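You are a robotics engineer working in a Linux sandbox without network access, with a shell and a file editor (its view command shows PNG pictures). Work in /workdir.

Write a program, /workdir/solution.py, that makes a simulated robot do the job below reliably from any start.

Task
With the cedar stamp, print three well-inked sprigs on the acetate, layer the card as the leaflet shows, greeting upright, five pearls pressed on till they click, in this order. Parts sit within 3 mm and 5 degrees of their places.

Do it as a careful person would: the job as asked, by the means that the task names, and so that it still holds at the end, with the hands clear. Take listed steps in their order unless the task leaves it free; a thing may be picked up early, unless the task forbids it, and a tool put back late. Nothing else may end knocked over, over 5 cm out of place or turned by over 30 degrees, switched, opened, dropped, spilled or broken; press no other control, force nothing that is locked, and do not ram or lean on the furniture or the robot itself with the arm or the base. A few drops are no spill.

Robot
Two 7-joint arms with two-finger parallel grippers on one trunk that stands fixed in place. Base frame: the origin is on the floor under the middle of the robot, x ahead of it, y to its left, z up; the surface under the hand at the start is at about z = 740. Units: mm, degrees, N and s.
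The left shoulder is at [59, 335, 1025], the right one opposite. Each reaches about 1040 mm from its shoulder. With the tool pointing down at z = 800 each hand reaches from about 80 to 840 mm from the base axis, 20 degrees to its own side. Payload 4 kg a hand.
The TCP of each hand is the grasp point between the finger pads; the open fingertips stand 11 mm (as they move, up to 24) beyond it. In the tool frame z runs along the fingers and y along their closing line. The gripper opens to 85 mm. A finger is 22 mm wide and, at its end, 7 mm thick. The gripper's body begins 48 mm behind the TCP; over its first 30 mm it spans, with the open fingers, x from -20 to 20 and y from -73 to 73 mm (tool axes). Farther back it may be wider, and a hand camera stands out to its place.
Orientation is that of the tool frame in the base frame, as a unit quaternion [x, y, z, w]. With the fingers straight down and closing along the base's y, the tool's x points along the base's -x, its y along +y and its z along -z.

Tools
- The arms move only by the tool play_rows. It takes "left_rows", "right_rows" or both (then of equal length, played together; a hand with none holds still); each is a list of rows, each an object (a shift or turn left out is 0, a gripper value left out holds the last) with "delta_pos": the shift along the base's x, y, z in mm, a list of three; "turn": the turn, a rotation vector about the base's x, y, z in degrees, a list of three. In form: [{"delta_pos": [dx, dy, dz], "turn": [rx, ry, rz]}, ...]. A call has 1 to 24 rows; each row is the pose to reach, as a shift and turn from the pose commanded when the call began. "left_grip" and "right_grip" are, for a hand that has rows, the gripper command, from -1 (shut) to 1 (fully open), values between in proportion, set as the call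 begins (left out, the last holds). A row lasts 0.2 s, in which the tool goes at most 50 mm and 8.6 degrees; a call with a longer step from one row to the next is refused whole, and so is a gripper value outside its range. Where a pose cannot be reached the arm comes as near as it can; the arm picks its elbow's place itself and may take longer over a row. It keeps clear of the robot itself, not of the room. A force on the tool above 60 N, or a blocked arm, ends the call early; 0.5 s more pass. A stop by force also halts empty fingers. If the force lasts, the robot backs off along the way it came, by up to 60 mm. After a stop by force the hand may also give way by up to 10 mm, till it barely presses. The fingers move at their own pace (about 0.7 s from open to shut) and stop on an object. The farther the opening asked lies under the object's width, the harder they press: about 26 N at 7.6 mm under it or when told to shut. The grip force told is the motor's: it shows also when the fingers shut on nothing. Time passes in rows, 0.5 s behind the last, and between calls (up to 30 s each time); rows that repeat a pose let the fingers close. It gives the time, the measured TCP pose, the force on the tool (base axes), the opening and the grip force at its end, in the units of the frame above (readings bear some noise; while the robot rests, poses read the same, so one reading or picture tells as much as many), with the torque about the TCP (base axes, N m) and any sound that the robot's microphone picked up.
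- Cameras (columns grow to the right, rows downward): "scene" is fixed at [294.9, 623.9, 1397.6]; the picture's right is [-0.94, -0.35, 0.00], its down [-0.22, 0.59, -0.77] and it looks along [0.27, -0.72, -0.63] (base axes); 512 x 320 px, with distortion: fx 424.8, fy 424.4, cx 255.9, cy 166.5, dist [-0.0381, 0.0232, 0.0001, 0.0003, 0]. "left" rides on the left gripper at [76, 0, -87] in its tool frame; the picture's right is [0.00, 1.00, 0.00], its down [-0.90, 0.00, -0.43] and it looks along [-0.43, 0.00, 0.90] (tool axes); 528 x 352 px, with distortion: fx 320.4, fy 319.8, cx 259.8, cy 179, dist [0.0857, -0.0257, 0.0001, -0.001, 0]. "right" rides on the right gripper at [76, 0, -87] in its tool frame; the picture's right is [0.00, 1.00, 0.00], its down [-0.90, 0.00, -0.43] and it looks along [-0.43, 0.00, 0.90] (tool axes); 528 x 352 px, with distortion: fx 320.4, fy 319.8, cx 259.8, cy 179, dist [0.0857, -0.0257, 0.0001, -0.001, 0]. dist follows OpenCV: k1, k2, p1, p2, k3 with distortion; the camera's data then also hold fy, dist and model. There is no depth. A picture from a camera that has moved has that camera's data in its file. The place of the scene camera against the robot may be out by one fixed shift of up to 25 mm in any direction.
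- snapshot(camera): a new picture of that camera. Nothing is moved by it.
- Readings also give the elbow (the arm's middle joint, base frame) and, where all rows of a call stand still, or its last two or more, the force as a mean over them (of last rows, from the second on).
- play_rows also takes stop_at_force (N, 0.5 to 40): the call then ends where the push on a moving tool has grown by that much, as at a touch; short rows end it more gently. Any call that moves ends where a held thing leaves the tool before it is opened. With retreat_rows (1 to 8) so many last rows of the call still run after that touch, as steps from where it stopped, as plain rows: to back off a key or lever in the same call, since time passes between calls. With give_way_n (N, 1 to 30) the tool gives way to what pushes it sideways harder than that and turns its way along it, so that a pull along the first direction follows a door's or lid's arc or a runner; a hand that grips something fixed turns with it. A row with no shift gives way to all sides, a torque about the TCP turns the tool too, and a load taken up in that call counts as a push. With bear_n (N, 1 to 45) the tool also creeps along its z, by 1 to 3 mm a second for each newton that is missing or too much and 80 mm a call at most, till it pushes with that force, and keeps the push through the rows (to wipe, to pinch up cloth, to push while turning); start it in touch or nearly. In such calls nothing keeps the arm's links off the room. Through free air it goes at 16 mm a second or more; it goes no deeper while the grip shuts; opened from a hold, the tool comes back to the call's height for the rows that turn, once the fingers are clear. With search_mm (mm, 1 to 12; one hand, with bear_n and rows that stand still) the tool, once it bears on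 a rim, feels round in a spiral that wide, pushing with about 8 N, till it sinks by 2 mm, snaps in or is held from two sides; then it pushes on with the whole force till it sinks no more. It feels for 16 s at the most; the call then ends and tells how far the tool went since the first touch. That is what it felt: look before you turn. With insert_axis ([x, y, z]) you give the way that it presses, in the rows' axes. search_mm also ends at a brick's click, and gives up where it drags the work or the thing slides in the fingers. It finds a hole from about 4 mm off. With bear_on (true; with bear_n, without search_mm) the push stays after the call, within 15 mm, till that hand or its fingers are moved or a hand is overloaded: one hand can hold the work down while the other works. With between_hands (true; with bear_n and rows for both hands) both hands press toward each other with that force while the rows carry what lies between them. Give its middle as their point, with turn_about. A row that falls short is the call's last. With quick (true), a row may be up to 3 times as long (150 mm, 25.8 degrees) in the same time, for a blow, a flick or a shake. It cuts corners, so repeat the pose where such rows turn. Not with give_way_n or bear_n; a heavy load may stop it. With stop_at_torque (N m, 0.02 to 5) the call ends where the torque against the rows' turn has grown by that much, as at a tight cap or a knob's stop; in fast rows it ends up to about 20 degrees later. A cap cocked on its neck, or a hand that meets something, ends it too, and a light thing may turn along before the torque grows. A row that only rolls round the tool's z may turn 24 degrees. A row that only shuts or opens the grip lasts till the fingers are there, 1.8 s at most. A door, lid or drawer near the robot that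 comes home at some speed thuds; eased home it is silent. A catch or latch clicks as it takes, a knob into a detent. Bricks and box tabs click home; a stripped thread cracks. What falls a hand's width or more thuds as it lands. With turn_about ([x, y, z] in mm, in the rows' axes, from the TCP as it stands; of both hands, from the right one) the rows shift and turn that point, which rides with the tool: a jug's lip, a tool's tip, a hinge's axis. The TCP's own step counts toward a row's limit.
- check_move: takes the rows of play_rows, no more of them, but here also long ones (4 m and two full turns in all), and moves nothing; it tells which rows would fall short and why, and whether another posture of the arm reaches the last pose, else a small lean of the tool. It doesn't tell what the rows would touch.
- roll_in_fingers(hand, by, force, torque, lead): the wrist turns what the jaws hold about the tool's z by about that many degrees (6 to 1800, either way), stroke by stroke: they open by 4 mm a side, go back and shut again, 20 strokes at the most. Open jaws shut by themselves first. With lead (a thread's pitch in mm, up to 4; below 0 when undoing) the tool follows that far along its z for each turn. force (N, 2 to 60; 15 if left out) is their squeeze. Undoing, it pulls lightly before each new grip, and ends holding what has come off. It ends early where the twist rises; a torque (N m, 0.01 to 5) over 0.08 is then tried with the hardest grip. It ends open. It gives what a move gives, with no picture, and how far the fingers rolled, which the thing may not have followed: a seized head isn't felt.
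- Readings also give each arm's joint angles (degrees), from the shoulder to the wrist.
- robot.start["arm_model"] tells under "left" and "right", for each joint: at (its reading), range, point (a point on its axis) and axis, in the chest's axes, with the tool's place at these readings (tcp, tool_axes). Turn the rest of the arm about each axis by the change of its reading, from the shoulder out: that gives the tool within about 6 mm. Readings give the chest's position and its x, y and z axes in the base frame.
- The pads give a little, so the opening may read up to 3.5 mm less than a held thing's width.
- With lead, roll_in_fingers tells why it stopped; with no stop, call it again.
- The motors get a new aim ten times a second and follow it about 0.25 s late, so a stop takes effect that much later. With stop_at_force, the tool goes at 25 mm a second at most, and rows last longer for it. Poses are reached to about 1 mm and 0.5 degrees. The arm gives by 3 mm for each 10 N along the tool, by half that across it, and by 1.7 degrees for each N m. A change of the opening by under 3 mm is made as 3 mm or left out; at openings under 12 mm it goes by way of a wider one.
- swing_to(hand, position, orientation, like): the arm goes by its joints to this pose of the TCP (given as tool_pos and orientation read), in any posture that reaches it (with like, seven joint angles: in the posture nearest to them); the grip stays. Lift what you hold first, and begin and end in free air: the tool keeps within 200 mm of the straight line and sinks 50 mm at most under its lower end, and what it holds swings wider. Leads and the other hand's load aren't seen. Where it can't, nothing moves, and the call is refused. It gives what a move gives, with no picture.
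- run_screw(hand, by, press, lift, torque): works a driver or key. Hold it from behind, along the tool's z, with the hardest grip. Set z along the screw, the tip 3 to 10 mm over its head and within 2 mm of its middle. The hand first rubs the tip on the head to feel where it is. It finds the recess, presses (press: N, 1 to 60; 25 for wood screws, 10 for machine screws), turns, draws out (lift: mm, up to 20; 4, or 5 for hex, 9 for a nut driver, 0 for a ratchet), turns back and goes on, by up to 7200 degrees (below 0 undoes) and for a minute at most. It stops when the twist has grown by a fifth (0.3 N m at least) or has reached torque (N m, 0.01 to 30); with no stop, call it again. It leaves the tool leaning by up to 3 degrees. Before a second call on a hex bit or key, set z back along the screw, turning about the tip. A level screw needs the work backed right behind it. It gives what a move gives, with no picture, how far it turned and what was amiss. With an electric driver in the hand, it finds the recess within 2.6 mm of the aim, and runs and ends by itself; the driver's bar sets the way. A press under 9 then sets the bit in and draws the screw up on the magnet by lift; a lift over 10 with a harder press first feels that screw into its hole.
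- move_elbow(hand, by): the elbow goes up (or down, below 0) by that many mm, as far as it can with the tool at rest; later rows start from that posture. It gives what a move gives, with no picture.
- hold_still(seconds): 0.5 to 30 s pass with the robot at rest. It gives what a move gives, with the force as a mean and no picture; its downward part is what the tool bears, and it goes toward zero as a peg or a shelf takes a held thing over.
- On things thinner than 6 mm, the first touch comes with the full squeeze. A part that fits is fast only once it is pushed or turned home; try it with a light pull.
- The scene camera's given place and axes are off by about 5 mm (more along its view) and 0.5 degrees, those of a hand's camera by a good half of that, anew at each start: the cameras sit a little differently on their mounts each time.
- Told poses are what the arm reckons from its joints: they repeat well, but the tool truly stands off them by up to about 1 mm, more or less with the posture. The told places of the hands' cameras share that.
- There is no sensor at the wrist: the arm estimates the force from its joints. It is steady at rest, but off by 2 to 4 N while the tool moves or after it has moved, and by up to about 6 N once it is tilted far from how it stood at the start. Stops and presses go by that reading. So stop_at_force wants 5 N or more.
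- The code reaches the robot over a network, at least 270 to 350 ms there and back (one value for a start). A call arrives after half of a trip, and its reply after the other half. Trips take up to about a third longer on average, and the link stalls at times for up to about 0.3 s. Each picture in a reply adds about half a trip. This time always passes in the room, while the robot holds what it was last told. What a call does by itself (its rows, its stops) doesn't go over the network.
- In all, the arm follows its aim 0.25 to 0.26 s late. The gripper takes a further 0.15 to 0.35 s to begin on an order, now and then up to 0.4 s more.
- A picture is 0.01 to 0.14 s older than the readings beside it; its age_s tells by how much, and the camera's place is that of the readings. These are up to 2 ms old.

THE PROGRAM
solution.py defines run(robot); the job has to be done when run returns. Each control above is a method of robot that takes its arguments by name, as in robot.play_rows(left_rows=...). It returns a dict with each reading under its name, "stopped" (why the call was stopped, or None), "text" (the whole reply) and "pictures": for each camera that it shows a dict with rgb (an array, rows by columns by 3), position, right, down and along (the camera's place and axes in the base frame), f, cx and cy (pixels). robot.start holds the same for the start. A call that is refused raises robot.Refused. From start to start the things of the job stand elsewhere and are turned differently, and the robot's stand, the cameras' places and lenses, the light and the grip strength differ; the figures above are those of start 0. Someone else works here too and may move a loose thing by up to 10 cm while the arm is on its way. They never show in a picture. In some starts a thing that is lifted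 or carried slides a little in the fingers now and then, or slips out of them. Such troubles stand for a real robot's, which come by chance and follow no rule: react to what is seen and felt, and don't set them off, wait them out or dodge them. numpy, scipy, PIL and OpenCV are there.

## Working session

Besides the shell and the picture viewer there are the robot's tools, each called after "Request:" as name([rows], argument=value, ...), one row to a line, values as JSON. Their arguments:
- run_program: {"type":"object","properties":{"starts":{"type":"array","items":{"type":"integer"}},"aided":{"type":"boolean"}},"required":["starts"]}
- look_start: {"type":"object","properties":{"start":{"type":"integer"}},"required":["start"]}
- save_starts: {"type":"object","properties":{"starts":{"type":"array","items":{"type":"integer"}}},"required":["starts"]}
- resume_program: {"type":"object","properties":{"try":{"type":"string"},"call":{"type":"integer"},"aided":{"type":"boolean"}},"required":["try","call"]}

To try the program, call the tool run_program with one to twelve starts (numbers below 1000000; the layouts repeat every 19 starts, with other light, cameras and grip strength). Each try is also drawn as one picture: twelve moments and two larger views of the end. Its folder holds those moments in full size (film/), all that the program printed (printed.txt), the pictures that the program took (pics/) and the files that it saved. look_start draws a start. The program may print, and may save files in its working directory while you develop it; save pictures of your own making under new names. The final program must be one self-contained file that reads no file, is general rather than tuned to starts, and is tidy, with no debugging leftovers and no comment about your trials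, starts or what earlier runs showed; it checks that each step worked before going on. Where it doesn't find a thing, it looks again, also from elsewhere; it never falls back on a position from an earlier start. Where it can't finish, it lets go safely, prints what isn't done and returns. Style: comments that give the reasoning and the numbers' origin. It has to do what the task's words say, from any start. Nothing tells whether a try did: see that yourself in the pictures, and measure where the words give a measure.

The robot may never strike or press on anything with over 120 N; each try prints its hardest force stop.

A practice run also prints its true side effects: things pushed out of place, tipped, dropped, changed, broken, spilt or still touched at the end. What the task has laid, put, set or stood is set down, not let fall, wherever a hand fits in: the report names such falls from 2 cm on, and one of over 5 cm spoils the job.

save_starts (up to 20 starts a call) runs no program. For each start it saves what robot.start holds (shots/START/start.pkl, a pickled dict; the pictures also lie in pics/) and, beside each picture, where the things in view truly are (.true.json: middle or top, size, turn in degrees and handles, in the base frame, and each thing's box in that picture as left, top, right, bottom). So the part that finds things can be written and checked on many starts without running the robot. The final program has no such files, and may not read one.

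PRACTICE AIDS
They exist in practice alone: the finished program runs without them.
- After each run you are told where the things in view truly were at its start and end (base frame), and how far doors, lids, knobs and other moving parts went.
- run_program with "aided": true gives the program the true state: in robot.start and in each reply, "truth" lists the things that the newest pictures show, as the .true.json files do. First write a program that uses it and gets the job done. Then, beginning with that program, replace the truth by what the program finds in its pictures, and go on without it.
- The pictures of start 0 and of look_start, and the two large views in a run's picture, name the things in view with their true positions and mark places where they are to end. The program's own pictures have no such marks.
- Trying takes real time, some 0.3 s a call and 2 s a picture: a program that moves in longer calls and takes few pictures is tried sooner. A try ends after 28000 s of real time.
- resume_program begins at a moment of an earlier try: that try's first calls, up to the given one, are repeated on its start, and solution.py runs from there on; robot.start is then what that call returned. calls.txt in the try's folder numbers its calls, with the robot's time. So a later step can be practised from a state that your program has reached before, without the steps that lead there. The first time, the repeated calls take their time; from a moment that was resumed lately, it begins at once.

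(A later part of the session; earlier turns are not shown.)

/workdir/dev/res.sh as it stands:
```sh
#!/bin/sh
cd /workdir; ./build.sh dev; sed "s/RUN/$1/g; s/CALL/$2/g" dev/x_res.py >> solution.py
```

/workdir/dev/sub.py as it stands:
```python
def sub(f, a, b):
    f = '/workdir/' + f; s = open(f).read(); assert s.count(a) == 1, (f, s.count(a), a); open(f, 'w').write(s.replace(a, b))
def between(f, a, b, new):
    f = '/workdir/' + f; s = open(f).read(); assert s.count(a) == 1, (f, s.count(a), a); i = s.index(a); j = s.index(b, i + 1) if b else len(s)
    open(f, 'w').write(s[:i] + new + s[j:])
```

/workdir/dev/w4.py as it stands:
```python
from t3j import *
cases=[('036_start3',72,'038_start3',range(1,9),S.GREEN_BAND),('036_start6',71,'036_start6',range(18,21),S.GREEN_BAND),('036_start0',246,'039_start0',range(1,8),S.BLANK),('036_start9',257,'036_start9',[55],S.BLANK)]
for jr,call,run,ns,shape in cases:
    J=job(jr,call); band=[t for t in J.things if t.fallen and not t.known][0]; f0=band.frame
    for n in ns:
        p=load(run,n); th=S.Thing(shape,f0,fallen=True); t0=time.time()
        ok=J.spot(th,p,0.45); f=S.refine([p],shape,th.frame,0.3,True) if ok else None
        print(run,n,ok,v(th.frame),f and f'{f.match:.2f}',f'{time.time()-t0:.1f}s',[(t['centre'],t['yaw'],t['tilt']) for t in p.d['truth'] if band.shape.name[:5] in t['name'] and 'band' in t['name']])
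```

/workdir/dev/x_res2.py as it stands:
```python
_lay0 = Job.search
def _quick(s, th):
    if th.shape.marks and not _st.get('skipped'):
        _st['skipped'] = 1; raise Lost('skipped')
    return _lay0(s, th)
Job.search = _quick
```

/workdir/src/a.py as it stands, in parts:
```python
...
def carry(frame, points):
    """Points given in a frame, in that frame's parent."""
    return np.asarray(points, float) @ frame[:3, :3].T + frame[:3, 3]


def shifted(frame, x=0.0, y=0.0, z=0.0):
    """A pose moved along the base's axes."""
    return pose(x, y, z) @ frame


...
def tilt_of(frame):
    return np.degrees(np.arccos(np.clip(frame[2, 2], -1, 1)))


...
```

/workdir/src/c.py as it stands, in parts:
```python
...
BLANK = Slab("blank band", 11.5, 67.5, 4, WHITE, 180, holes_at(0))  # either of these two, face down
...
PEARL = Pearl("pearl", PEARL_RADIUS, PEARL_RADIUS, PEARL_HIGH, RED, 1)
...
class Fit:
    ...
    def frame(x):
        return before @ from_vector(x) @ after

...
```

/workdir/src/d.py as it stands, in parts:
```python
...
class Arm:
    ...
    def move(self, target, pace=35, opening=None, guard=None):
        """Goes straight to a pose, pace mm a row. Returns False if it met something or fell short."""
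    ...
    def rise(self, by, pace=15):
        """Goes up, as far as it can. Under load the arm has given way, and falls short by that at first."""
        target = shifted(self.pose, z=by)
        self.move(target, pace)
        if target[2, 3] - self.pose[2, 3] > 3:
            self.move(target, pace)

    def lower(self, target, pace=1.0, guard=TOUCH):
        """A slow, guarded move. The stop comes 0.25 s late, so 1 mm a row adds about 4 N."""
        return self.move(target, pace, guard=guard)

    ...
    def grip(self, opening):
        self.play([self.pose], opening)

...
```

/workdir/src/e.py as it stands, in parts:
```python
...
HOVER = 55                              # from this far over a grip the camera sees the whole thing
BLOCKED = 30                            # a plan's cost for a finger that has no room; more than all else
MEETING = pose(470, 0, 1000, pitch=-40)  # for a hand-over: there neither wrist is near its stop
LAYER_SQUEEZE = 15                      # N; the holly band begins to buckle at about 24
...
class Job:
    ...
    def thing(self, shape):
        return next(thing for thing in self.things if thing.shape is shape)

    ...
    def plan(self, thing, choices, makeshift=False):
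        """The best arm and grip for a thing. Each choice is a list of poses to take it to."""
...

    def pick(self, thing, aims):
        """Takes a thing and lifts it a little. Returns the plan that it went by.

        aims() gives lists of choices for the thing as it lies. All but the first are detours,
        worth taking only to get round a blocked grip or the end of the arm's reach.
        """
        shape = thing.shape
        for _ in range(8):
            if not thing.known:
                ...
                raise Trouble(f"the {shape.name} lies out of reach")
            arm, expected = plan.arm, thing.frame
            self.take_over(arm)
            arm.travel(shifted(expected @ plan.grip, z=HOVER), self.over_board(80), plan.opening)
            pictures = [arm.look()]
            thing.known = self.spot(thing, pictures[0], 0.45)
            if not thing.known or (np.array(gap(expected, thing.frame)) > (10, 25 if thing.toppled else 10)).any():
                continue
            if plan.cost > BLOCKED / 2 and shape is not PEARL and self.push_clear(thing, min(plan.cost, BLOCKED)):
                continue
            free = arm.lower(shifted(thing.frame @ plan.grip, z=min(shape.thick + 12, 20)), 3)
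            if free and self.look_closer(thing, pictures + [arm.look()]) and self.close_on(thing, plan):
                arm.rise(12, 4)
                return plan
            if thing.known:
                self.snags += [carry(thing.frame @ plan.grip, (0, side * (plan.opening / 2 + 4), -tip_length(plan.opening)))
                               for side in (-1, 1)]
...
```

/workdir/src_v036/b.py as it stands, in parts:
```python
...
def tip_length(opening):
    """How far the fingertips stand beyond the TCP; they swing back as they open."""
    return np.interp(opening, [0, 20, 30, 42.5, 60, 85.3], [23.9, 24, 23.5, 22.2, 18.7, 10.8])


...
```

```bash
cd /workdir && cut -c1-190 runs/040_start1/dev.log | head -90
```

```text
[415 t705]   . l 1  [563.3, -92.2, 845.1] F [1.4, 2.4, -0.2] w 40.5 0.2 J7 49.4 
[416 t709]   . l 12  [450.3, 408.9, 1000.4] F [1.3, 1.8, -0.4] w 40.5 0.0 J7 102.9 
[417 t712]   . r 11 {'right_grip': 1.0} [620.2, -90.3, 927.6] F [0.6, 0.2, 0.4] w 85.1 0.0 J7 70.0 
[418 t712] look 1 right
[418 t712] spot blank band True [526.03 -92.38 748.87  -0.43  -1.96  -0.55] m1.00 s1.00 TRUE [526.0, -91.0, 748.0] y0.0 t180 z[746.0, 750.0]
[418 t712] search SEARCHED blank band
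[419 t716]   . r 5 {'right_grip': -0.3411764705882353} [524.2, -162.9, 824.8] F [0.4, -2.5, -2.1] w 28.3 0.0 J7 105.6 
[420 t716] look 2 right
[420 t716] spot blank band True [526.76 -91.91 749.01  -0.52  -0.55   0.98] m1.00 s0.84 TRUE [526.0, -91.0, 748.0] y0.0 t180 z[746.0, 750.0]
[421 t724]   . r 22 {'right_grip': -1.0} [526.8, -173.5, 827.0] F [-0.5, -1.3, 0.1] w 0.0 30.4 J7 -51.5 
[422 t725]   . r 3 {'right_grip': -1.0} [526.1, -174.1, 826.5] F [-0.4, 0.0, -1.0] w 0.0 30.7 J7 -72.4 
[423 t726]   . r 1 {'right_grip': -1.0} [525.3, -174.5, 801.3] F [-0.7, -1.1, 0.8] w 0.0 30.3 J7 -70.8 
[424 t731]   . r 20 {'stop_at_force': 6} [525.9, -174.5, 772.0] F [0.3, -1.0, 1.0] w 0.0 30.4 J7 -69.1 
[425 t736]   . r 22 {'stop_at_force': 12} [526.8, -110.3, 771.4] F [-0.3, -0.1, 0.9] w 0.0 30.3 J7 -78.0 
[426 t739]   . r 9 {'stop_at_force': 12} [526.8, -84.7, 771.5] F [0.6, -1.1, 0.6] w 0.0 30.2 J7 -81.3 
[427 t740]   . r 4  [526.5, -84.5, 827.1] F [-1.3, 0.1, -0.8] w 0.0 30.4 J7 -83.7 
[427 t740] push_clear PUSH True 21.0 [527.53  -6.91 750.6   -0.52   0.     0.  ]
[428 t742]   . r 1  [526.9, -84.8, 845.0] F [-1.1, 0.7, 1.4] w 0.0 30.5 J7 -84.7 
[429 t747]   . r 22  [459.2, -371.0, 981.1] F [-0.5, -0.5, -0.1] w 0.0 30.1 J7 82.6 
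[430 t748]   . r 3  [449.9, -409.9, 1000.4] F [0.5, 0.2, -1.4] w 0.0 30.2 J7 108.1 
[431 t753]   . l 14 {'left_grip': -0.17647058823529416} [527.5, -6.1, 827.8] F [-0.5, 1.8, -1.0] w 35.2 0.0 J7 54.5 
[432 t753] look 3 left
[432 t753] spot blank band True [527.63  -5.1  748.84  -0.15   0.17   0.72] m1.00 s1.00 TRUE [527.0, -6.0, 748.0] y0.0 t180 z[746.0, 750.0]
[433 t757]   . l 15 {'stop_at_force': 6} [527.8, -5.0, 783.8] F [1.0, 0.9, 0.7] w 35.2 0.1 J7 54.1 
[434 t757] look 4 left
[434 t757] look_closer blank band True [527.56  -4.83 749.48  -0.19   0.     0.  ] m0.96 s1.00 TRUE [527.0, -6.0, 748.0] y0.0 t180 z[746.0, 750.0]
[435 t759]   . l 1 {'stop_at_force': 6} [527.1, -4.6, 780.9] F [2.3, -0.4, 0.3] w 35.2 0.1 J7 54.0 
[436 t761]   . l 7 {'stop_at_force': 6} [527.6, -4.9, 770.6] F [0.2, 0.3, 0.6] w 35.2 0.1 J7 54.6 
[437 t762]   . l 1 {'left_grip': -0.561369622475856} [527.6, -5.0, 770.7] F [0.1, 0.6, 0.6] w 22.8 16.4 J7 54.5 
[437 t762] close_on => True
[438 t765]   . l 3  [527.6, -5.1, 782.2] F [1.5, 1.4, -0.1] w 22.8 15.9 J7 54.5 
[438 t765] pick blank band left cost 0.0 open 35.0 hold [  0.26   0.07 -21.22 -89.7    0.08   0.24] sq 15.9 goal 
[439 t766]   . l 5  [527.5, -5.1, 902.6] F [0.4, 1.3, -1.3] w 22.8 16.2 J7 55.0 
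[440 t770]   . l 14  [470.3, 0.3, 999.6] F [0.5, 2.1, 2.1] w 22.8 16.0 J7 164.2 
[441 t774]   . r 14 {'right_grip': 0.10588235294117654} [493.2, -96.7, 972.3] F [-1.2, -1.2, -2.7] w 47.1 0.1 J7 175.2 
[442 t779]   . r 21 {'stop_at_force': 6} [493.1, -36.4, 971.5] F [-0.8, -3.7, -1.2] w 47.1 0.1 J7 154.3 
[443 t781]   . r 1 {'right_grip': -0.5660755048287971} [493.3, -36.7, 971.9] F [1.1, -3.3, 1.1] w 22.8 15.5 J7 154.1 
[444 t782]   . l 1 {'left_grip': 0.10588235294117654} [470.0, 0.1, 999.7] F [0.9, 1.1, 3.3] w 47.1 0.0 J7 164.0 
[445 t783]   . l 2  [469.9, 59.9, 999.5] F [1.9, 0.2, 2.2] w 47.1 0.1 J7 154.9 
[446 t787]   . l 14  [450.2, 410.3, 1000.1] F [1.0, 0.0, -0.1] w 47.1 0.0 J7 88.5 
[447 t791]   . r 14  [540.7, 75.9, 809.8] F [-1.1, -1.1, -1.7] w 22.8 15.2 J7 51.3 
[448 t792]   . r 1  [541.3, 74.8, 785.1] F [-0.3, 0.3, -0.3] w 22.8 14.3 J7 51.5 
[449 t796]   . r 22 {'stop_at_force': 6} [540.4, 74.5, 770.5] F [-0.8, 0.2, 1.4] w 22.8 14.8 J7 51.5 ["stopped in row 18 (right hand): the force on the tool changed by as much as was asked; 
[450 t798]   . r 1 {'right_grip': -0.17647058823529416} [540.4, 74.5, 770.4] F [-0.6, 0.5, 1.0] w 34.7 0.0 J7 51.5 
[451 t799]   . r 4  [540.5, 74.3, 826.2] F [0.5, -0.1, -0.3] w 34.7 0.0 J7 51.2 
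[451 t799] put_down PUT DOWN [540.96 110.88 758.82 179.45   0.01  -0.39]
[451 t799] turn_over TURNED [540.96 110.88 758.82 179.45   0.01  -0.39] TRUE [539.0, 111.0, 748.0] y180.0 t0 z[746.0, 750.0]
[452 t800]   . r 1  [540.4, 74.8, 844.2] F [-0.4, 0.7, -0.5] w 34.7 0.0 J7 51.0 
[453 t803]   . r 12  [449.2, -410.6, 1000.1] F [0.5, -0.8, -0.3] w 34.7 0.0 J7 104.0 
[454 t807]   . l 10 {'left_grip': 1.0} [620.1, 130.4, 926.5] F [-0.1, 2.0, 0.3] w 85.1 0.2 J7 55.3 
[455 t807] look 5 left
[455 t807] spot greeting band True [539.63 111.49 748.94 179.79   2.03  -0.19] m1.00 s1.00 TRUE [539.0, 111.0, 748.0] y180.0 t0 z[746.0, 750.0]
[455 t807] search SEARCHED greeting band
[456 t813]   . l 22 {'left_grip': -0.17647058823529416} [545.7, 113.3, 835.5] F [1.3, 3.4, 0.8] w 35.2 0.0 J7 -94.6 
[457 t815]   . l 3 {'left_grip': -0.17647058823529416} [539.2, 111.4, 826.7] F [1.9, 3.0, 0.1] w 35.2 0.1 J7 -107.6 
[458 t816]   . l 1 {'left_grip': -0.17647058823529416} [539.3, 111.6, 823.4] F [0.4, 3.0, 0.9] w 35.2 0.0 J7 -107.4 
[459 t816] look 6 left
[459 t816] spot greeting band True [540.08 111.78 749.09 179.85  -0.11   0.39] m1.00 s1.00 TRUE [539.0, 111.0, 748.0] y180.0 t0 z[746.0, 750.0]
[460 t820]   . l 13 {'stop_at_force': 6} [540.2, 112.5, 783.7] F [2.0, 0.7, 0.2] w 35.2 0.0 J7 -105.4 
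[461 t820] look 7 left
[461 t820] look_closer greeting band True [540.01 111.75 749.58 179.87   0.     0.  ] m1.00 s1.00 TRUE [539.0, 111.0, 748.0] y180.0 t0 z[746.0, 750.0]
[462 t821]   . l 1 {'stop_at_force': 6} [539.4, 110.8, 781.6] F [1.4, 2.0, 0.2] w 35.2 0.1 J7 -105.5 
[463 t822]   . l 1 {'stop_at_force': 6} [539.9, 112.0, 780.7] F [1.5, 1.1, 0.2] w 35.2 0.1 J7 -105.8 
[464 t824]   . l 7 {'stop_at_force': 6} [539.8, 111.3, 771.5] F [1.1, 2.7, -0.3] w 35.2 0.0 J7 -105.7 
[465 t826]   . l 1 {'left_grip': -0.561369622475856} [540.8, 111.8, 771.4] F [0.3, 3.3, -0.9] w 22.8 16.4 J7 -105.2 
[465 t826] close_on => True
[466 t827]   . l 3  [539.7, 111.3, 783.3] F [1.3, 1.1, -3.1] w 22.8 16.8 J7 -105.4 
[466 t827] pick greeting band left cost 0.0 open 35.0 hold [ -0.04  -0.82 -21.82 -89.97  -0.08  -0.24] sq 16.8 goal [562.72 -91.78 775.53   0.97   0.04  -0.02]
[467 t828]   . l 1  [539.7, 111.4, 816.6] F [2.3, 1.7, -1.5] w 22.8 16.4 J7 -105.9 
[468 t834]   . l 22  [560.8, -74.9, 815.9] F [1.3, 2.7, 0.1] w 22.8 16.8 J7 21.8 
[469 t835]   . l 3  [561.7, -91.7, 815.7] F [0.0, 2.1, 0.3] w 22.8 16.8 J7 35.8 
[470 t835] look 8 left
[470 t835] measure_hold greeting band True [  0.58  -0.32 -21.29 -89.84  -0.77   0.76] m0.86 s0.72 n9 at [561.43 -90.69 794.61   0.99] TRUE [561.0, -92.0, 794.0] y1.0 t1 z[791.0, 797.0]
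[470 t835] track_card True [618.66 -89.17 752.34   1.12   0.07  -0.02] m0.48 s0.40 TRUE [618.0, -90.0, 766.0] y1.0 t2 z[746.0, 786.0]
[471 t837]   . l 2 {'stop_at_force': 6} [563.5, -90.9, 813.5] F [-0.9, 1.3, 0.1] w 22.8 16.2 J7 36.6 
[472 t840]   . l 11 {'stop_at_force': 6} [561.8, -90.3, 803.2] F [2.3, 2.4, -0.9] w 22.8 16.7 J7 36.3 
[473 t841]   . l 1 {'stop_at_force': 6} [561.9, -90.2, 803.5] F [2.1, 2.3, -1.2] w 22.8 16.3 J7 36.3 
[474 t842]   . l 1 {'stop_at_force': 6} [562.7, -89.7, 803.3] F [1.2, 1.0, -0.6] w 22.8 16.2 J7 36.4 
[475 t843]   . l 1 {'stop_at_force': 6} [563.4, -90.9, 803.3] F [1.0, 2.1, -0.8] w 22.8 16.0 J7 36.5 
[476 t844]   . l 1 {'stop_at_force': 6} [563.5, -90.8, 803.5] F [1.0, 2.1, -0.7] w 22.8 16.6 J7 36.5 
[477 t845]   . l 1 {'stop_at_force': 6} [561.7, -90.1, 802.2] F [0.9, 1.3, -0.6] w 22.8 16.7 J7 35.9 
[478 t847]   . l 1 {'stop_at_force': 6} [562.5, -92.3, 803.4] F [0.3, 1.5, -1.2] w 22.8 16.1 J7 36.4 
[479 t850]   . l 9 {'stop_at_force': 6} [562.9, -90.0, 798.1] F [1.7, 1.4, 2.4] w 22.8 16.3 J7 36.3 
[480 t850] look 9 left
[480 t850] measure_hold greeting band True [  0.35  -0.3  -20.72 -89.88  -1.09   0.47] m0.99 s0.72 n10 at [562.61 -89.97 776.51   0.97] TRUE [562.0, -91.0, 775.0] y1.0 t1 z[772.0, 779.0]
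[480 t850] hangs_level => True
[481 t852]   . l 5 {'stop_at_force': 6} [562.9, -90.0, 796.3] F [0.9, 0.2, 2.0] w 22.8 16.1 J7 36.1 ["stopped in row 5 (left hand): the force on the tool changed by as much as was asked; the
[481 t852] thread => True
[482 t854]   . l 1 {'left_grip': -0.24705882352941178} [562.8, -89.9, 796.2] F [0.7, 0.7, 0.7] w 32.4 0.0 J7 36.1 
[483 t855]   . l 2  [562.8, -89.9, 824.0] F [0.2, 1.8, -2.4] w 32.4 0.0 J7 36.5 
```

View /workdir/runs/040_start1/film.png

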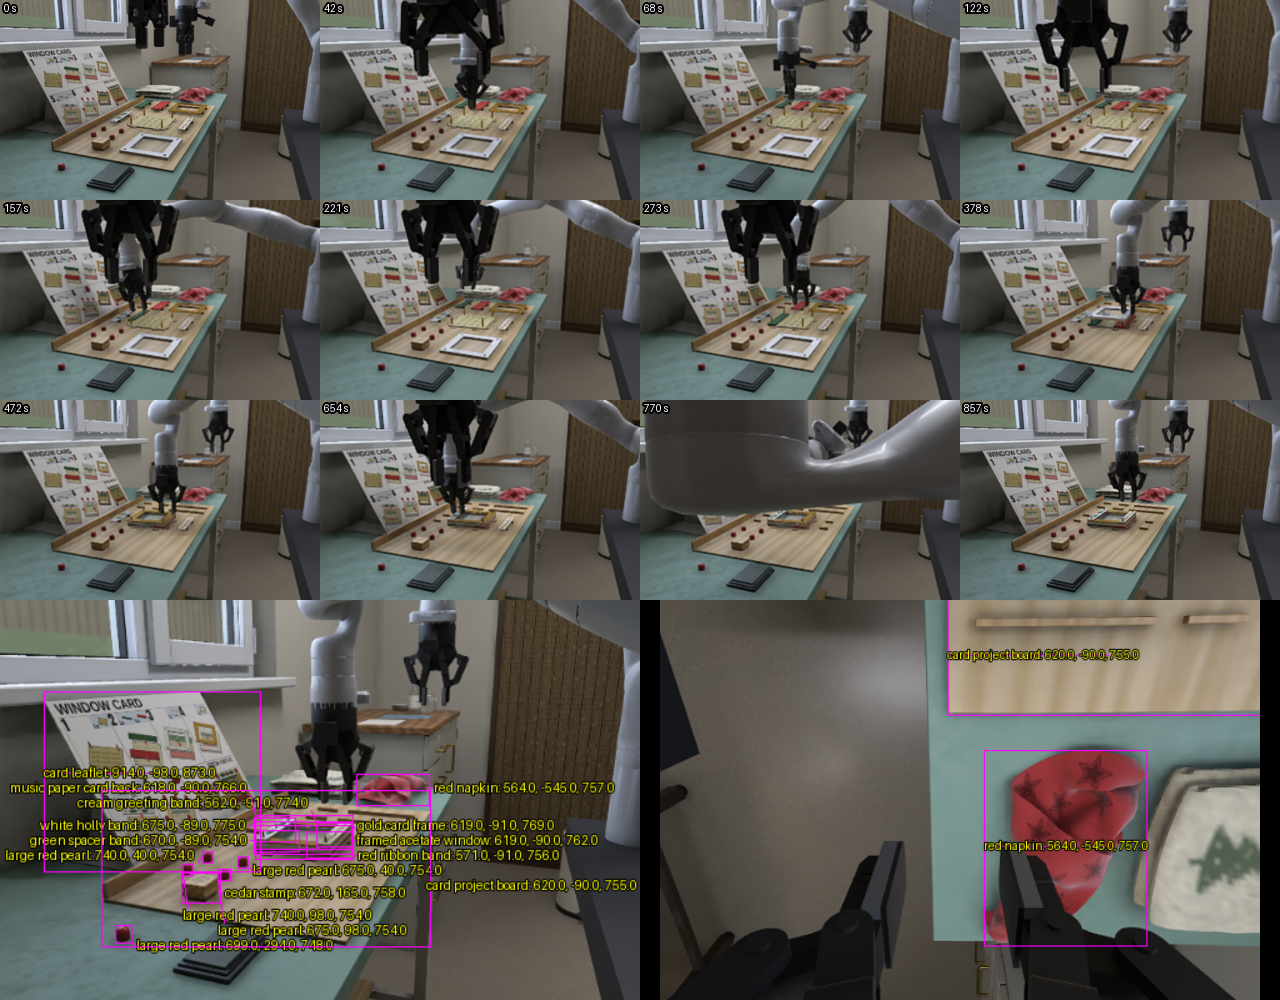

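```bash
cd /workdir; sed -i 's/MEETING = pose(470, 0, 1000, pitch=-40)/MEETING = pose(470, 0, 1000, pitch=40)/' src/e.py; dev/res.sh 036_start9 0257; cat dev/x_res2.py >> solution.py
```

```text
1800 solution.py
```

Request:
resume_program(try="036_start9", call=257, aided=true)

```text
start 9: the program ran to its end; ended at 585 s after 66 calls; force stops 0; side effects: none; picture: runs/041_start9/film.png
truly, at the start (base frame, mm): cedar stamp middle [670.0, 165.0, 758.0], turned -90.0 degrees; framed acetate window middle [540.0, 110.0, 750.0], turned -90.0 degrees; red ribbon band middle [660.0, -290.0, 757.0], turned -90.0 degrees; green spacer band middle [738.0, -290.0, 757.0], turned -90.0 degrees; gold card frame middle [540.0, -290.0, 757.0], turned -90.0 degrees; cream greeting band middle [495.0, -90.0, 757.0], turned -90.0 degrees; white holly band middle [742.0, -90.0, 761.0], turned -90.0 degrees; large red pearl middle [740.0, 40.0, 754.0], turned -90.0 degrees; large red pearl middle [675.0, 40.0, 754.0], turned -90.0 degrees; large red pearl middle [665.0, 290.0, 748.0], turned 66.0 degrees; large red pearl middle [675.0, 98.0, 754.0], turned -90.0 degrees; large red pearl middle [740.0, 156.0, 754.0], turned -90.0 degrees; green ink pad middle [565.0, 290.0, 748.0], turned -90.0 degrees; music paper card back middle [620.0, -90.0, 764.0], turned -90.0 degrees; card project board middle [620.0, -90.0, 755.0], turned -90.0 degrees
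truly, at the end (base frame, mm): cedar stamp middle [670.0, 165.0, 758.0], turned -88.0 degrees; framed acetate window middle [620.0, -90.0, 760.0], turned -91.0 degrees; red ribbon band middle [574.0, -90.0, 753.0], turned -91.0 degrees; green spacer band middle [673.0, -91.0, 753.0], turned -91.0 degrees; gold card frame middle [620.0, -90.0, 767.0], turned -91.0 degrees; cream greeting band middle [495.0, -90.0, 757.0], turned -90.0 degrees; white holly band middle [676.0, -91.0, 775.0], turned -91.0 degrees; large red pearl middle [740.0, 40.0, 754.0], turned -90.0 degrees; large red pearl middle [675.0, 40.0, 754.0], turned -90.0 degrees; large red pearl middle [665.0, 290.0, 748.0], turned 66.0 degrees; large red pearl middle [675.0, 98.0, 754.0], turned -90.0 degrees; large red pearl middle [740.0, 156.0, 754.0], turned -90.0 degrees; card project board middle [620.0, -90.0, 755.0], turned -90.0 degrees; music paper card back middle [620.0, -90.0, 764.0], turned -91.0 degrees; card leaflet middle [916.0, -108.0, 873.0], turned -90.0 degrees; green ink pad middle [565.0, 290.0, 748.0], turned -90.0 degrees
laid holly band
```

```bash
cd /workdir && cut -c1-190 runs/041_start9/dev.log | head -52
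```

```text
[258 t448]   . r 1  [675.9, -94.4, 844.7] F [-0.8, 1.5, -2.5] w 39.6 0.1 J7 71.0 
[259 t450]   . r 3 {'right_grip': 1.0} [621.8, -88.8, 925.2] F [-0.1, 1.9, -0.4] w 85.2 0.1 J7 65.3 
[260 t450] look 1 right
[260 t450] spot blank band True [707.4  -92.55 754.08  -0.93 -39.99  -0.95] m0.78 s1.00 TRUE [710.0, -91.0, 751.0] y-1.0 t142 z[740.0, 763.0]
[260 t450] search SEARCHED blank band
[261 t454]   . r 4 {'right_grip': -0.4072900557533494} [708.0, -95.0, 826.3] F [0.0, 2.8, -0.6] w 25.6 0.0 J7 71.1 
[262 t454] look 2 right
[262 t454] spot blank band True [706.97 -91.73 755.5   -1.   -39.01  -0.44] m0.96 s1.00 TRUE [710.0, -91.0, 751.0] y-1.0 t142 z[740.0, 763.0]
[263 t462]   . r 22 {'right_grip': -1.0} [705.7, -167.7, 825.2] F [0.3, 2.0, -1.8] w 0.0 20.9 J7 -77.9 
[264 t463]   . r 2 {'right_grip': -1.0} [706.0, -174.7, 825.6] F [0.3, 2.1, 0.0] w 0.0 21.4 J7 -92.2 
[265 t464]   . r 1 {'right_grip': -1.0} [705.6, -174.4, 801.7] F [-1.0, 2.2, -0.7] w 0.0 20.5 J7 -90.9 
[266 t469]   . r 21 {'stop_at_force': 6} [705.3, -174.0, 769.9] F [0.5, 1.0, 0.2] w 0.0 16.3 J7 -90.9 
[267 t474]   . r 22 {'stop_at_force': 12} [706.2, -108.9, 770.3] F [-0.3, 0.5, -0.7] w 0.0 17.4 J7 -98.3 
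[268 t477]   . r 9 {'stop_at_force': 12} [707.9, -84.6, 771.0] F [0.3, 1.8, -0.8] w 0.0 20.7 J7 -101.3 
[269 t479]   . r 4  [707.5, -84.2, 825.7] F [0.3, 0.4, -1.0] w 0.0 21.1 J7 -102.4 
[269 t479] push_clear PUSH True 30.0 [708.46  -6.74 753.71  -1.   -39.01  -0.44]
[270 t485]   . r 22 {'right_grip': -0.2019156638343037} [707.1, -15.8, 826.0] F [-0.2, 2.2, -1.1] w 34.0 0.1 J7 40.8 
[271 t487]   . r 3 {'right_grip': -0.2019156638343037} [706.5, -6.4, 825.0] F [-0.5, 1.1, -1.7] w 34.0 0.1 J7 59.4 
[272 t487] look 3 right
[272 t487] spot blank band True [708.49  -4.24 755.52  -1.06 -39.3   -0.21] m0.93 s1.00 TRUE [711.0, -4.0, 751.0] y-1.0 t142 z[740.0, 763.0]
[273 t491]   . r 13 {'stop_at_force': 6} [707.0, -3.5, 786.8] F [-0.2, 1.5, -1.7] w 34.0 0.1 J7 60.1 
[274 t491] look 4 right
[274 t491] look_closer blank band True [708.54  -4.28 755.75  -1.17 -39.23   0.01] m0.95 s1.00 TRUE [711.0, -4.0, 751.0] y-1.0 t142 z[740.0, 763.0]
[275 t493]   . r 2 {'stop_at_force': 6} [707.4, -4.5, 781.7] F [-0.3, 1.6, -1.0] w 34.0 0.1 J7 60.2 
[276 t495]   . r 7 {'stop_at_force': 6} [706.9, -4.2, 772.4] F [0.7, 0.5, -0.1] w 34.0 0.0 J7 60.1 
[277 t497]   . r 1 {'right_grip': -0.6299699624768377} [706.3, -4.6, 772.3] F [-0.9, 1.6, -0.7] w 21.6 14.7 J7 60.0 
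[277 t497] close_on => True
[278 t498]   . r 3  [706.2, -4.0, 783.9] F [0.0, 1.7, -1.3] w 21.6 15.0 J7 60.0 
[278 t498] pick blank band right cost 7.3 open 33.918584287042094 hold [ -0.39  -0.32 -16.7   90.23 -30.47   0.12] sq 15.0 goal 
[279 t500]   . r 5  [706.3, -3.7, 903.8] F [-0.2, 1.5, -0.3] w 21.6 15.7 J7 60.6 
[280 t504]   . r 14  [470.4, -0.8, 1000.3] F [-1.1, 2.5, 0.3] w 21.6 14.7 J7 117.5 
[281 t508]   . l 14 {'left_grip': 0.10588235294117654} [494.3, 91.5, 1027.6] F [-3.1, -2.7, -2.5] w 46.8 0.0 J7 113.3 
[282 t513]   . l 21 {'stop_at_force': 6} [493.6, 32.4, 1026.9] F [-1.4, -1.3, -3.1] w 46.8 0.0 J7 115.3 
[283 t515]   . l 1 {'left_grip': -0.6374660633484163} [493.6, 32.5, 1027.0] F [-1.1, -1.2, -3.3] w 21.1 15.4 J7 115.3 
[284 t517]   . r 1 {'right_grip': 0.10588235294117654} [470.1, -0.3, 999.9] F [-0.2, 2.6, -0.4] w 47.2 0.1 J7 117.6 
[285 t518]   . r 2  [469.8, -60.5, 1000.5] F [-1.4, 2.2, 0.0] w 47.2 0.1 J7 112.4 
[286 t522]   . r 14  [450.6, -410.1, 1000.0] F [0.7, 1.1, -1.9] w 47.2 0.1 J7 92.8 
[287 t526]   . l 14  [540.9, 76.0, 811.0] F [1.1, -0.5, 0.5] w 21.1 15.7 J7 75.4 
[288 t527]   . l 1  [539.8, 76.6, 782.9] F [0.6, -0.2, -2.9] w 21.1 15.5 J7 76.0 
[289 t531]   . l 22 {'stop_at_force': 6} [540.9, 76.8, 769.8] F [0.0, 1.0, -0.3] w 21.1 14.9 J7 76.8 ["stopped in row 17 (left hand): the force on the tool changed by as much as was asked; t
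[290 t532]   . l 1 {'left_grip': -0.17647058823529416} [540.8, 76.8, 769.8] F [0.2, 1.2, -1.1] w 35.2 0.1 J7 76.8 
[291 t534]   . l 4  [540.6, 76.9, 825.1] F [-0.3, 1.2, -3.6] w 35.2 0.1 J7 74.9 
[291 t534] put_down PUT DOWN [ 541.7   111.56  756.25 -179.9   -30.5    -0.2 ]
[291 t534] turn_over TURNED [ 541.7   111.56  756.25 -179.9   -30.5    -0.2 ] TRUE [537.0, 112.0, 752.0] y181.0 t0 z[746.0, 758.0]
[292 t535]   . l 1  [540.8, 76.5, 844.7] F [0.5, 0.0, -3.6] w 35.2 0.0 J7 74.3 
[293 t536]   . l 4 {'left_grip': 1.0} [620.5, 132.1, 925.6] F [-0.3, 0.7, -1.7] w 85.2 0.1 J7 80.5 
[294 t536] look 5 left
[294 t536] spot holly band True [ 537.11  113.37  749.18 -179.02    2.24   -0.04] m1.00 s0.99 TRUE [537.0, 112.0, 752.0] y181.0 t0 z[746.0, 758.0]
[294 t536] search SEARCHED holly band
[295 t541]   . l 8  [451.6, 409.3, 1000.1] F [1.2, -1.6, -1.1] w 85.2 0.1 J7 110.3 
[296 t545]   . r 16 {'right_grip': -0.17647058823529416} [536.4, 112.8, 826.3] F [0.2, 0.9, -1.4] w 35.2 0.0 J7 35.9 
[297 t545] look 6 right
```

```bash
cd /workdir/dev && time python w4.py; cut -c1-200 ../runs/038_start3/dev.log | head -60; cat t3j.py t0.py
```

```text
038_start3 1 True [694.05   0.86 755.02  -1.78  46.99   0.42] 0.93 5.0s [([691.0, 2.0, 759.0], -92.0, 46)]
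038_start3 2 True [693.27   2.04 759.32  -2.19  47.31  -0.08] 0.94 5.4s [([691.0, 2.0, 759.0], -92.0, 46)]
038_start3 3 True [694.25   0.21 754.5   -1.29  46.32   0.88] 0.91 2.4s [([691.0, 2.0, 759.0], -92.0, 46)]
038_start3 4 True [693.32   2.08 758.94  -2.56  47.57  -0.54] 0.94 2.9s [([691.0, 2.0, 759.0], -92.0, 46)]
038_start3 5 True [693.14   2.   759.25  -2.26  47.65  -0.15] 0.94 2.6s [([691.0, 2.0, 759.0], -92.0, 46)]
038_start3 6 True [698.44   0.93 748.75 170.37 -54.56   7.56] 0.91 2.9s [([691.0, 2.0, 759.0], -92.0, 46)]
038_start3 7 True [688.92  19.82 769.01 176.88  49.73  -1.36] 0.74 7.2s [([691.0, 2.0, 759.0], -92.0, 46)]
038_start3 8 True [695.86  18.32 761.23  -1.32  57.31   0.98] 0.81 8.6s [([691.0, 2.0, 759.0], -92.0, 46)]
036_start6 18 True [ 698.44  -43.57  748.96 -174.09  -53.54   -7.79] 0.92 5.2s [([691.0, -44.0, 758.0], -92.0, 46)]
036_start6 19 False [689.99 -42.54 795.62  -0.22   0.    -0.  ] None 8.0s [([691.0, -44.0, 758.0], -92.0, 46)]
036_start6 20 True [693.74 -44.67 760.79  -1.74  46.33   0.16] 0.97 2.7s [([691.0, -44.0, 758.0], -92.0, 46)]
039_start0 1 True [712.56 -90.94 758.54  -0.41  -5.12   1.94] 0.91 1.2s [([717.0, -91.0, 751.0], -91.0, 142)]
039_start0 2 True [713.16 -91.16 755.28  -0.49 -37.59  -0.89] 0.97 1.2s [([717.0, -91.0, 751.0], -91.0, 142)]
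039_start0 3 False [682.68 -90.14 794.67  -0.08   0.     0.  ] None 0.1s [([717.0, -91.0, 751.0], -91.0, 142)]
039_start0 4 True [714.15 -64.48 755.85  -1.51 -37.69  -0.57] 0.99 1.8s [([718.0, -65.0, 751.0], -92.0, 142)]
039_start0 5 True [714.3  -64.73 755.88  -1.59 -37.76  -0.48] 0.98 0.9s [([718.0, -65.0, 751.0], -92.0, 142)]
039_start0 6 True [714.23 -65.38 754.44  -1.25 -37.21  -1.  ] 0.96 1.4s [([718.0, -65.0, 751.0], -92.0, 142)]
039_start0 7 False [682.68 -90.14 794.67  -0.08   0.     0.  ] None 7.2s [([718.0, -65.0, 751.0], -92.0, 142)]
036_start9 55 True [707.19 -92.47 754.98  -1.13 -40.56  -0.39] 0.93 2.9s [([710.0, -91.0, 751.0], -91.0, 142)]
[73 t162]   . r 1  [671.8, 54.8, 847.1] F [-1.6, -0.7, 0.4] w 47.2 0.0 J7 64.4 
[74 t164]   . r 5 {'right_grip': 1.0} [619.1, -50.6, 925.2] F [-0.8, 1.0, 0.8] w 85.0 0.0 J7 65.7 
[75 t164] look 1 right
[75 t164] spot green band True [690.77  -1.18 757.95   2.41  36.45   5.38] m0.68 s0.61 TRUE [691.0, 2.0, 759.0] y-2.0 t46 z[746.0, 771.0]
[75 t164] search SEARCHED green band
[76 t170]   . r 4 {'right_grip': -0.07194250563705917} [689.9, -14.1, 825.9] F [-0.4, 0.8, 1.0] w 39.2 0.1 J7 70.9 
[77 t170] look 2 right
[77 t170] spot green band False [690.77  -1.18 757.95   2.41  36.45   5.38] m0.50 s0.65 TRUE [691.0, 2.0, 759.0] y-2.0 t46 z[746.0, 771.0]
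[78 t184]   . r 1  [689.9, -14.1, 845.4] F [-0.6, 0.4, 0.1] w 39.2 0.1 J7 70.3 
[79 t186]   . r 4 {'right_grip': 1.0} [619.8, -50.5, 926.3] F [-2.1, 1.8, -0.6] w 85.0 0.0 J7 65.2 
[80 t186] look 3 right
[80 t186] spot green band True [687.29   3.91 771.4    1.51  38.38   4.18] m0.66 s0.63 TRUE [691.0, 2.0, 759.0] y-2.0 t46 z[746.0, 771.0]
[80 t186] search SEARCHED green band
[81 t192]   . r 4 {'right_grip': -0.10128773312936401} [685.2, 0.2, 838.3] F [-1.2, 1.1, 0.1] w 38.5 0.1 J7 68.2 
[82 t192] look 4 right
[82 t192] spot green band True [691.31   2.3  760.53  -2.43  37.83  -0.42] m0.50 s1.00 TRUE [691.0, 2.0, 759.0] y-2.0 t46 z[746.0, 771.0]
[83 t197]   . r 1 {'right_grip': -0.10128773312936401} [688.9, -0.6, 829.0] F [-1.9, 0.9, 1.7] w 38.5 0.1 J7 65.4 
[84 t197] look 5 right
[84 t197] spot green band False [691.31   2.3  760.53  -2.43  37.83  -0.42] m0.58 s0.61 TRUE [691.0, 2.0, 759.0] y-2.0 t46 z[746.0, 771.0]
[85 t210]   . r 1  [689.0, -0.8, 844.8] F [-1.6, 1.5, -2.1] w 38.5 0.1 J7 65.1 
[86 t213]   . r 4 {'right_grip': 1.0} [619.5, -50.4, 926.4] F [-2.2, -0.1, 1.0] w 85.0 0.0 J7 65.3 
[87 t213] look 6 right
[87 t213] spot green band True [694.1    0.4  754.96  -1.65  45.94   0.49] m0.98 s0.63 TRUE [691.0, 2.0, 759.0] y-2.0 t46 z[746.0, 771.0]
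[87 t213] search SEARCHED green band
[88 t218]   . r 4 {'right_grip': -0.1353238272581373} [691.5, -34.7, 825.2] F [-1.7, 2.0, 0.1] w 36.8 0.1 J7 69.2 
[89 t219]   . r 1 {'right_grip': -0.1353238272581373} [691.4, -34.7, 821.9] F [0.1, 1.3, 0.3] w 36.8 0.1 J7 69.3 
[90 t219] look 7 right
[90 t219] spot green band True [693.09   1.77 759.43  -2.09  46.68   0.08] m0.98 s0.77 TRUE [691.0, 2.0, 759.0] y-2.0 t46 z[746.0, 771.0]
[91 t223]   . r 12 {'stop_at_force': 6} [690.1, -33.7, 788.5] F [-2.9, 0.6, 3.7] w 36.8 0.0 J7 69.4 
[92 t223] look 8 right
[92 t223] look_closer green band True [693.09   1.73 759.37  -1.98  46.8    0.23] m0.98 s0.73 TRUE [691.0, 2.0, 759.0] y-2.0 t46 z[746.0, 771.0]
[93 t225]   . r 3 {'stop_at_force': 6} [690.4, -33.9, 782.4] F [-2.8, 1.9, 0.9] w 36.8 0.1 J7 69.5 
[94 t227]   . r 8 {'stop_at_force': 6} [690.6, -33.5, 771.2] F [-2.7, 2.2, -0.1] w 36.8 0.0 J7 69.1 
[95 t229]   . r 1 {'right_grip': -0.5147355919640197} [690.7, -33.5, 771.5] F [-3.6, 0.9, 0.7] w 20.6 0.0 J7 69.3 
[96 t230]   . r 1 {'right_grip': -0.1353238272581373} [690.7, -33.5, 771.4] F [-3.6, 1.0, 0.7] w 36.8 0.1 J7 69.3 
[96 t230] close_on => False
[97 t232]   . r 4  [690.1, -33.7, 826.4] F [-1.7, 0.0, 0.7] w 36.8 0.0 J7 68.1 
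[98 t238]   . r 22 {'right_grip': -0.1353238272581373} [692.5, 14.8, 826.0] F [-1.2, 1.4, 0.1] w 36.8 0.1 J7 -95.6 
[99 t239]   . r 2 {'right_grip': -0.1353238272581373} [692.2, 17.0, 826.1] F [-2.6, 0.9, 0.1] w 36.8 0.0 J7 -110.1 
[100 t239] look 9 right
[100 t239] spot green band False [693.09   1.73 759.37  -1.98  46.8    0.23] m0.59 s0.70 TRUE [699.0, 2.0, 761.0] y-4.0 t90 z[746.0, 776.0]
[101 t241]   . r 1  [692.5, 17.4, 845.3] F [-0.7, 1.1, -2.2] w 36.8 0.0 J7 -111.0 
[102 t246]   . r 22 {'right_grip': 1.0} [628.3, -41.8, 917.7] F [-2.1, 1.8, 0.1] w 85.0 0.0 J7 43.7 
[103 t248]   . r 3 {'right_grip': 1.0} [619.4, -50.7, 925.3] F [-2.2, 0.9, 0.3] w 85.0 0.1 J7 64.1 
[104 t248] look 10 right
[105 t251]   . r 9  [450.4, -408.2, 1000.3] F [-0.9, 0.9, 0.7] w 85.0 0.0 J7 103.0 
[106 t255]   . l 12 {'left_grip': 1.0} [620.1, 59.4, 925.2] F [0.5, 0.8, -1.4] w 85.0 0.0 J7 60.8 
[107 t255] look 11 left
[108 t259]   . l 9  [450.2, 409.7, 1000.9] F [0.6, -0.5, -0.5] w 85.0 0.1 J7 100.3 
[109 t262]   . r 9 {'right_grip': 1.0} [618.7, -162.6, 926.4] F [-2.4, 0.0, 0.9] w 85.0 0.1 J7 74.1 
[110 t262] look 12 right
[111 t266]   . r 7  [451.9, -408.4, 999.2] F [-1.3, 3.0, 0.7] w 85.0 0.0 J7 102.9 
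[112 t268]   . l 9 {'left_grip': 1.0} [619.6, 169.7, 924.8] F [0.0, -1.2, -1.9] w 85.0 0.0 J7 70.9 
[113 t268] look 13 left
[114 t271]   . l 7  [449.8, 410.1, 1001.2] F [1.3, -0.5, -2.7] w 85.0 0.1 J7 100.3 
[115 t274]   . r 7 {'right_grip': 1.0} [618.3, -271.5, 927.0] F [-1.6, 2.0, -0.3] w 85.0 0.0 J7 85.2 
[116 t274] look 14 right
[117 t277]   . r 6  [450.8, -408.9, 998.7] F [-1.9, 1.4, 1.1] w 85.0 0.1 J7 102.6 
[118 t280]   . l 7 {'left_grip': 1.0} [619.1, 281.0, 925.9] F [-1.1, 1.1, -1.6] w 85.0 0.0 J7 82.3 
[119 t280] look 15 left
from t0 import *
import time,re,pickle
def job(run,call):
    start=pickle.load(open('/workdir/shots/2/start.pkl','rb'))
    class R: pass
    r=R(); r.start=start
    class U(pickle.Unpickler):
        def persistent_load(s,k): return r if k=='robot' else KeyError if k=='refused' else getattr(S,k[1]) if isinstance(k,tuple) else SH[k]
    return U(open(f'/workdir/runs/{run}/job{call:04d}.pkl','rb')).load()
def looks_after(run,call):
    L=open(f'/workdir/runs/{run}/dev.log').read().split('\n')
    looks=[(int(re.match(r'\[(\d+)',l)[1]),int(re.search(r'look (\d+)',l)[1])) for l in L if '] look ' in l]
    return [n for c,n in looks if c>call]
if __name__=='__main__':
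  for run,call in (('036_start3',72),('036_start6',71)):
    J=job(run,call); th=J.thing(S.GREEN_BAND); f0=th.frame
    ims=[]
    for n in looks_after(run,call)[:4]:
        p=load(run,n); th.frame=f0; th.known=False; t0=time.time()
        ok=J.spot(th,p); print(run,n,ok,v(th.frame),f'{time.time()-t0:.1f}s',[(t['centre'],t['yaw'],t['tilt']) for t in p.d['truth'] if 'green sp' in t['name']])
        if ok:
            t0=time.time(); pl=J.plan(th,[[th.home@S.pose(yaw=y,pitch=q)] for y in (0,180) for q in (0,-45,45)],True)
            print('   plan',f'{pl.cost:.1f}',pl.arm and (pl.arm.name,v(pl.grip),v(th.frame@pl.grip),pl.span,pl.opening,v(pl.goals[0])),f'{time.time()-t0:.1f}s')
import sys, pickle, types, glob, numpy as np, cv2
np.set_printoptions(suppress=True, precision=2, linewidth=200)
S = types.ModuleType('S'); sys.modules['S'] = S
exec(compile(''.join(open(f).read() for f in sorted(glob.glob('/workdir/src/[a-g].py'))), 'S', 'exec'), S.__dict__)
SH = {s.name: s for s in vars(S).values() if isinstance(s, S.Slab)}
def load(run, n):
    d = pickle.load(open(glob.glob(f'/workdir/runs/{run}*')[0] + f'/p{n:03d}.pkl', 'rb'))
    cam = S.Camera.__new__(S.Camera); cam.on_hand, cam.error, cam.wood = d['cam'][:3]; cam.notes = None; cam.offset = d['cam'][3] if len(d['cam']) > 3 else d['tcp'] - (S.Camera.told_pose(d['data']) @ S.inv(cam.on_hand))[:3, 3]
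    p = S.Picture(d['data'], cam, d['tcp'], d['w']); p.d = d
    return p
def v(T): return np.r_[T[:3, 3], S.Rotation.from_matrix(T[:3, :3]).as_euler('ZYX', degrees=True)]
def draw(p, items=(), sc=2, clear=False):
    im = cv2.resize(p.d['data']['rgb'], None, fx=sc, fy=sc, interpolation=cv2.INTER_CUBIC).copy()
    if clear:
        m = cv2.resize(p.clear, None, fx=sc, fy=sc, interpolation=cv2.INTER_NEAREST) == 0
        im[m] = im[m] * 0.6 + np.array([0, 0, 90])
    for shape, T, col in items:
        o = shape.outline(S.carry(S.inv(T), p.eye[:3, 3]))
        for q in p.project(S.carry(T, o[:, 0])): cv2.circle(im, tuple(np.round((q + .5) * sc - .5).astype(int).tolist()), 1, col, -1)
    return im
def save(ims, name='/workdir/pics/o.png', cols=2):
    ims = list(ims)
    while len(ims) % cols: ims.append(np.zeros_like(ims[0]))
    cv2.imwrite(name, np.vstack([np.hstack(ims[i:i + cols]) for i in range(0, len(ims), cols)])[..., ::-1])
real	1m12.577s
user	0m51.634s
sys	0m0.525s
```

```bash
cd /workdir && for f in runs/0{16,17,18,19,20,21,22,23,24,25,26,27,29,32,33,34,35,37}_*/dev.log; do grep -q FORCED $f && continue; grep -n "left the\|leaves the\|slipped\|has left" $f | head -3 | while read l; do n=${l%%:*}; echo "== $f"; awk -v n=$n 'NR<n && /\] pick /{p=$0} NR==n{print substr(p,1,70); print substr(a,1,110); print substr($0,1,230)} /  \. /{a=$0}' $f; done; done 2>/dev/null | head -80
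```

```text
== runs/019_start1/dev.log
[287 t512] pick holly band right hold [  0.3    0.37 -18.59  89.78   0
[314 t543]   . r 7 {'stop_at_force': 6} [676.1, -91.9, 794.7] F [-0.3, -0.3, 0.7] w 34.5 0.0 J7 68.1 
[315 t545]   . r 1 {'right_grip': -0.6210542398777692} [676.9, -92.0, 797.6] F [-0.2, -0.8, 1.5] w 16.3 0.1 J7 68.1 ['stopped in row 1 (right hand): the held thing left the tool; the commanded pose is now the measured one']
== runs/019_start1/dev.log
[287 t512] pick holly band right hold [  0.3    0.37 -18.59  89.78   0
[323 t555]   . r 7 {'stop_at_force': 6} [676.0, -92.3, 794.5] F [-0.1, -0.2, 1.3] w 34.5 0.0 J7 67.6 
[324 t557]   . r 1 {'right_grip': -0.6210542398777692} [676.9, -91.9, 797.6] F [-1.0, 0.3, 1.4] w 16.3 0.0 J7 67.6 ['stopped in row 1 (right hand): the held thing left the tool; the commanded pose is now the measured one']
== runs/020_start6/dev.log
[146 t303] pick green band right hold [  0.25   0.47 -18.44  90.09   0
[146 t303]   . r 3  [738.0, -192.0, 791.4] F [0.5, 0.0, -0.3] w 30.1 16.8 J7 79.8 
[147 t304]   . r 1  [739.0, -191.6, 814.0] F [0.7, 1.6, 0.5] w 25.7 0.1 J7 79.6 ['stopped in row 1 (right hand): the held thing left the tool; the commanded pose is now the measured one']
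== runs/025_start10/dev.log

[68 t175]   . l 3  [670.1, 215.1, 792.1] F [-1.4, -1.3, -0.9] w 36.0 0.0 J7 78.7 
[69 t176]   . l 2  [670.2, 215.1, 831.6] F [-1.1, -1.2, -0.7] w 0.0 20.0 J7 78.8 ['stopped in row 2 (left hand): the held thing left the tool; the commanded pose is now the measured one']
== runs/032_start22/dev.log
[310 t543] pick greeting band left cost 0.0 open 35.0 hold [  0.22   0
[311 t544]   . l 1  [495.4, 59.0, 813.3] F [3.2, -0.5, -0.5] w 22.7 14.5 J7 43.7 
[312 t545]   . l 2  [563.8, 59.6, 811.8] F [0.9, -1.3, -0.6] w 18.8 0.0 J7 49.4 ['stopped in row 2 (left hand): the held thing left the tool; the commanded pose is now the measured one']
== runs/032_start26/dev.log
[265 t477] pick gold frame right cost 0.0 open 32.25 hold [  0.11 -57.
[266 t478]   . r 1  [597.0, -291.3, 813.4] F [0.3, 0.3, 0.0] w 20.5 16.7 J7 83.6 
[267 t480]   . r 7  [679.0, -94.6, 812.4] F [-2.4, -0.3, 0.0] w 15.1 0.1 J7 67.7 ['stopped in row 7 (right hand): the held thing left the tool; the commanded pose is now the measured one']
== runs/032_start29/dev.log
[49 t117] pick stamp left cost 0.3 open 48 hold [  -0.34    0.11  -11.
[51 t119]   . l 1  [669.6, 215.6, 806.8] F [-0.7, -0.7, 0.4] w 36.0 37.5 J7 79.0 
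[52 t120]   . l 5  [595.3, 301.8, 807.2] F [0.6, -1.0, -0.4] w 0.0 30.4 J7 87.4 ['stopped in row 4 (left hand): the held thing left the tool; the commanded pose is now the measured one']
== runs/032_start29/dev.log
[404 t720] pick pearl left cost 0.9 open 28 hold [  0.96  -0.01 -10.64
[405 t721]   . l 2  [738.8, 204.7, 819.5] F [-1.1, -0.8, -1.7] w 15.5 37.9 J7 130.4 
[406 t723]   . l 6  [700.8, 93.5, 819.0] F [0.4, -0.4, 0.4] w 0.0 30.3 J7 112.0 ['stopped in row 4 (left hand): the held thing left the tool; the commanded pose is now the measured one']
== runs/037_start34/dev.log
[437 t778] pick pearl left cost 1.9 open 28 hold [  1.87   0.32 -10.64
[438 t779]   . l 2  [677.4, 149.6, 819.8] F [-1.3, 0.6, -1.2] w 15.5 25.6 J7 -37.2 
[439 t782]   . l 22  [676.7, 100.4, 820.8] F [0.1, 0.0, -0.7] w 0.0 19.9 J7 8.5 ['stopped in row 8 (left hand): the held thing left the tool; the commanded pose is now the measured one']
== runs/037_start36/dev.log
[45 t107] pick stamp left cost 0.5 open 48 hold [   0.41    0.12  -11.
[151 t283]   . l 1  [563.0, 88.7, 814.4] F [0.2, 0.3, 0.5] w 35.9 42.9 J7 -99.9 
[152 t285]   . l 22  [575.2, 96.5, 813.9] F [-0.1, -1.3, 1.0] w 0.0 35.1 J7 -79.8 ['stopped in row 4 (left hand): the held thing left the tool; the commanded pose is now the measured one']
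== runs/037_start36/dev.log
[238 t449] pick green band right cost 0.1 open 42 hold [  0.26  -0.14 
[239 t450]   . r 1  [738.9, -288.9, 812.9] F [1.7, 1.0, -0.9] w 30.0 20.7 J7 83.7 
[240 t452]   . r 6  [697.0, -164.3, 813.5] F [1.3, 1.5, 0.6] w 26.5 0.0 J7 71.7 ['stopped in row 4 (right hand): the held thing left the tool; the commanded pose is now the measured one']
== runs/037_start36/dev.log
[254 t476] pick green band right cost 0.4 open 42 hold [ -0.02   0.2  
[257 t480]   . r 1  [672.6, -90.3, 812.3] F [0.3, -0.2, 1.8] w 30.0 20.7 J7 64.9 
[259 t482]   . r 1 {'stop_at_force': 6} [673.5, -89.3, 810.0] F [1.9, 0.4, 1.0] w 24.6 0.1 J7 66.4 ['stopped in row 1 (right hand): the held thing left the tool; the commanded pose is now the measured one']
== runs/037_start38/dev.log
[426 t800] pick pearl left cost 2.1 open 28 hold [  -1.38   -0.08  -10
[426 t800]   . l 3  [739.5, 42.8, 785.7] F [0.0, -0.1, -0.6] w 15.6 30.3 J7 11.9 
[427 t801]   . l 2  [738.8, 42.2, 820.4] F [-0.3, 0.0, -1.2] w 0.0 21.6 J7 11.3 ['stopped in row 2 (left hand): the held thing left the tool; the commanded pose is now the measured one']
```

```bash
cd /workdir/dev && cat > ed8.py <<'EOF'
from sub import *
sub('src/e.py', '''    def pick(self, thing, aims):''', '''    def flatten(self, arm, band):
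        """A band that is propped up against pegs would rear up in a grip. When its upper edge is
        pressed down, its foot slides away, and it comes to lie flat."""
        shape = band.shape
        edge = carry(band.frame, (np.copysign(shape.half_x, band.frame[2, 0]), 0, -shape.thick / 2))
        touch = shifted(arm.pose, *(edge - carry(arm.pose, (0, 0, -tip_length(0)))))
        arm.move(shifted(touch, z=20), opening=0)
        arm.lower(shifted(touch, z=-2 * shape.half_x * abs(band.frame[2, 0])), 1.5)
        arm.rise(HOVER)
        band.known = False

    def pick(self, thing, aims):''')
sub('src/e.py', '''            if plan.cost > BLOCKED / 2 and shape is not PEARL''', '''            if shape.holes and shape is not BLANK and tilt_of(thing.frame) > 30:
                self.flatten(arm, thing)
                continue
            if plan.cost > BLOCKED / 2 and shape is not PEARL''')
EOF
python ed8.py; cd ..; dev/res.sh 036_start3 0072
```

```text
1814 solution.py
```

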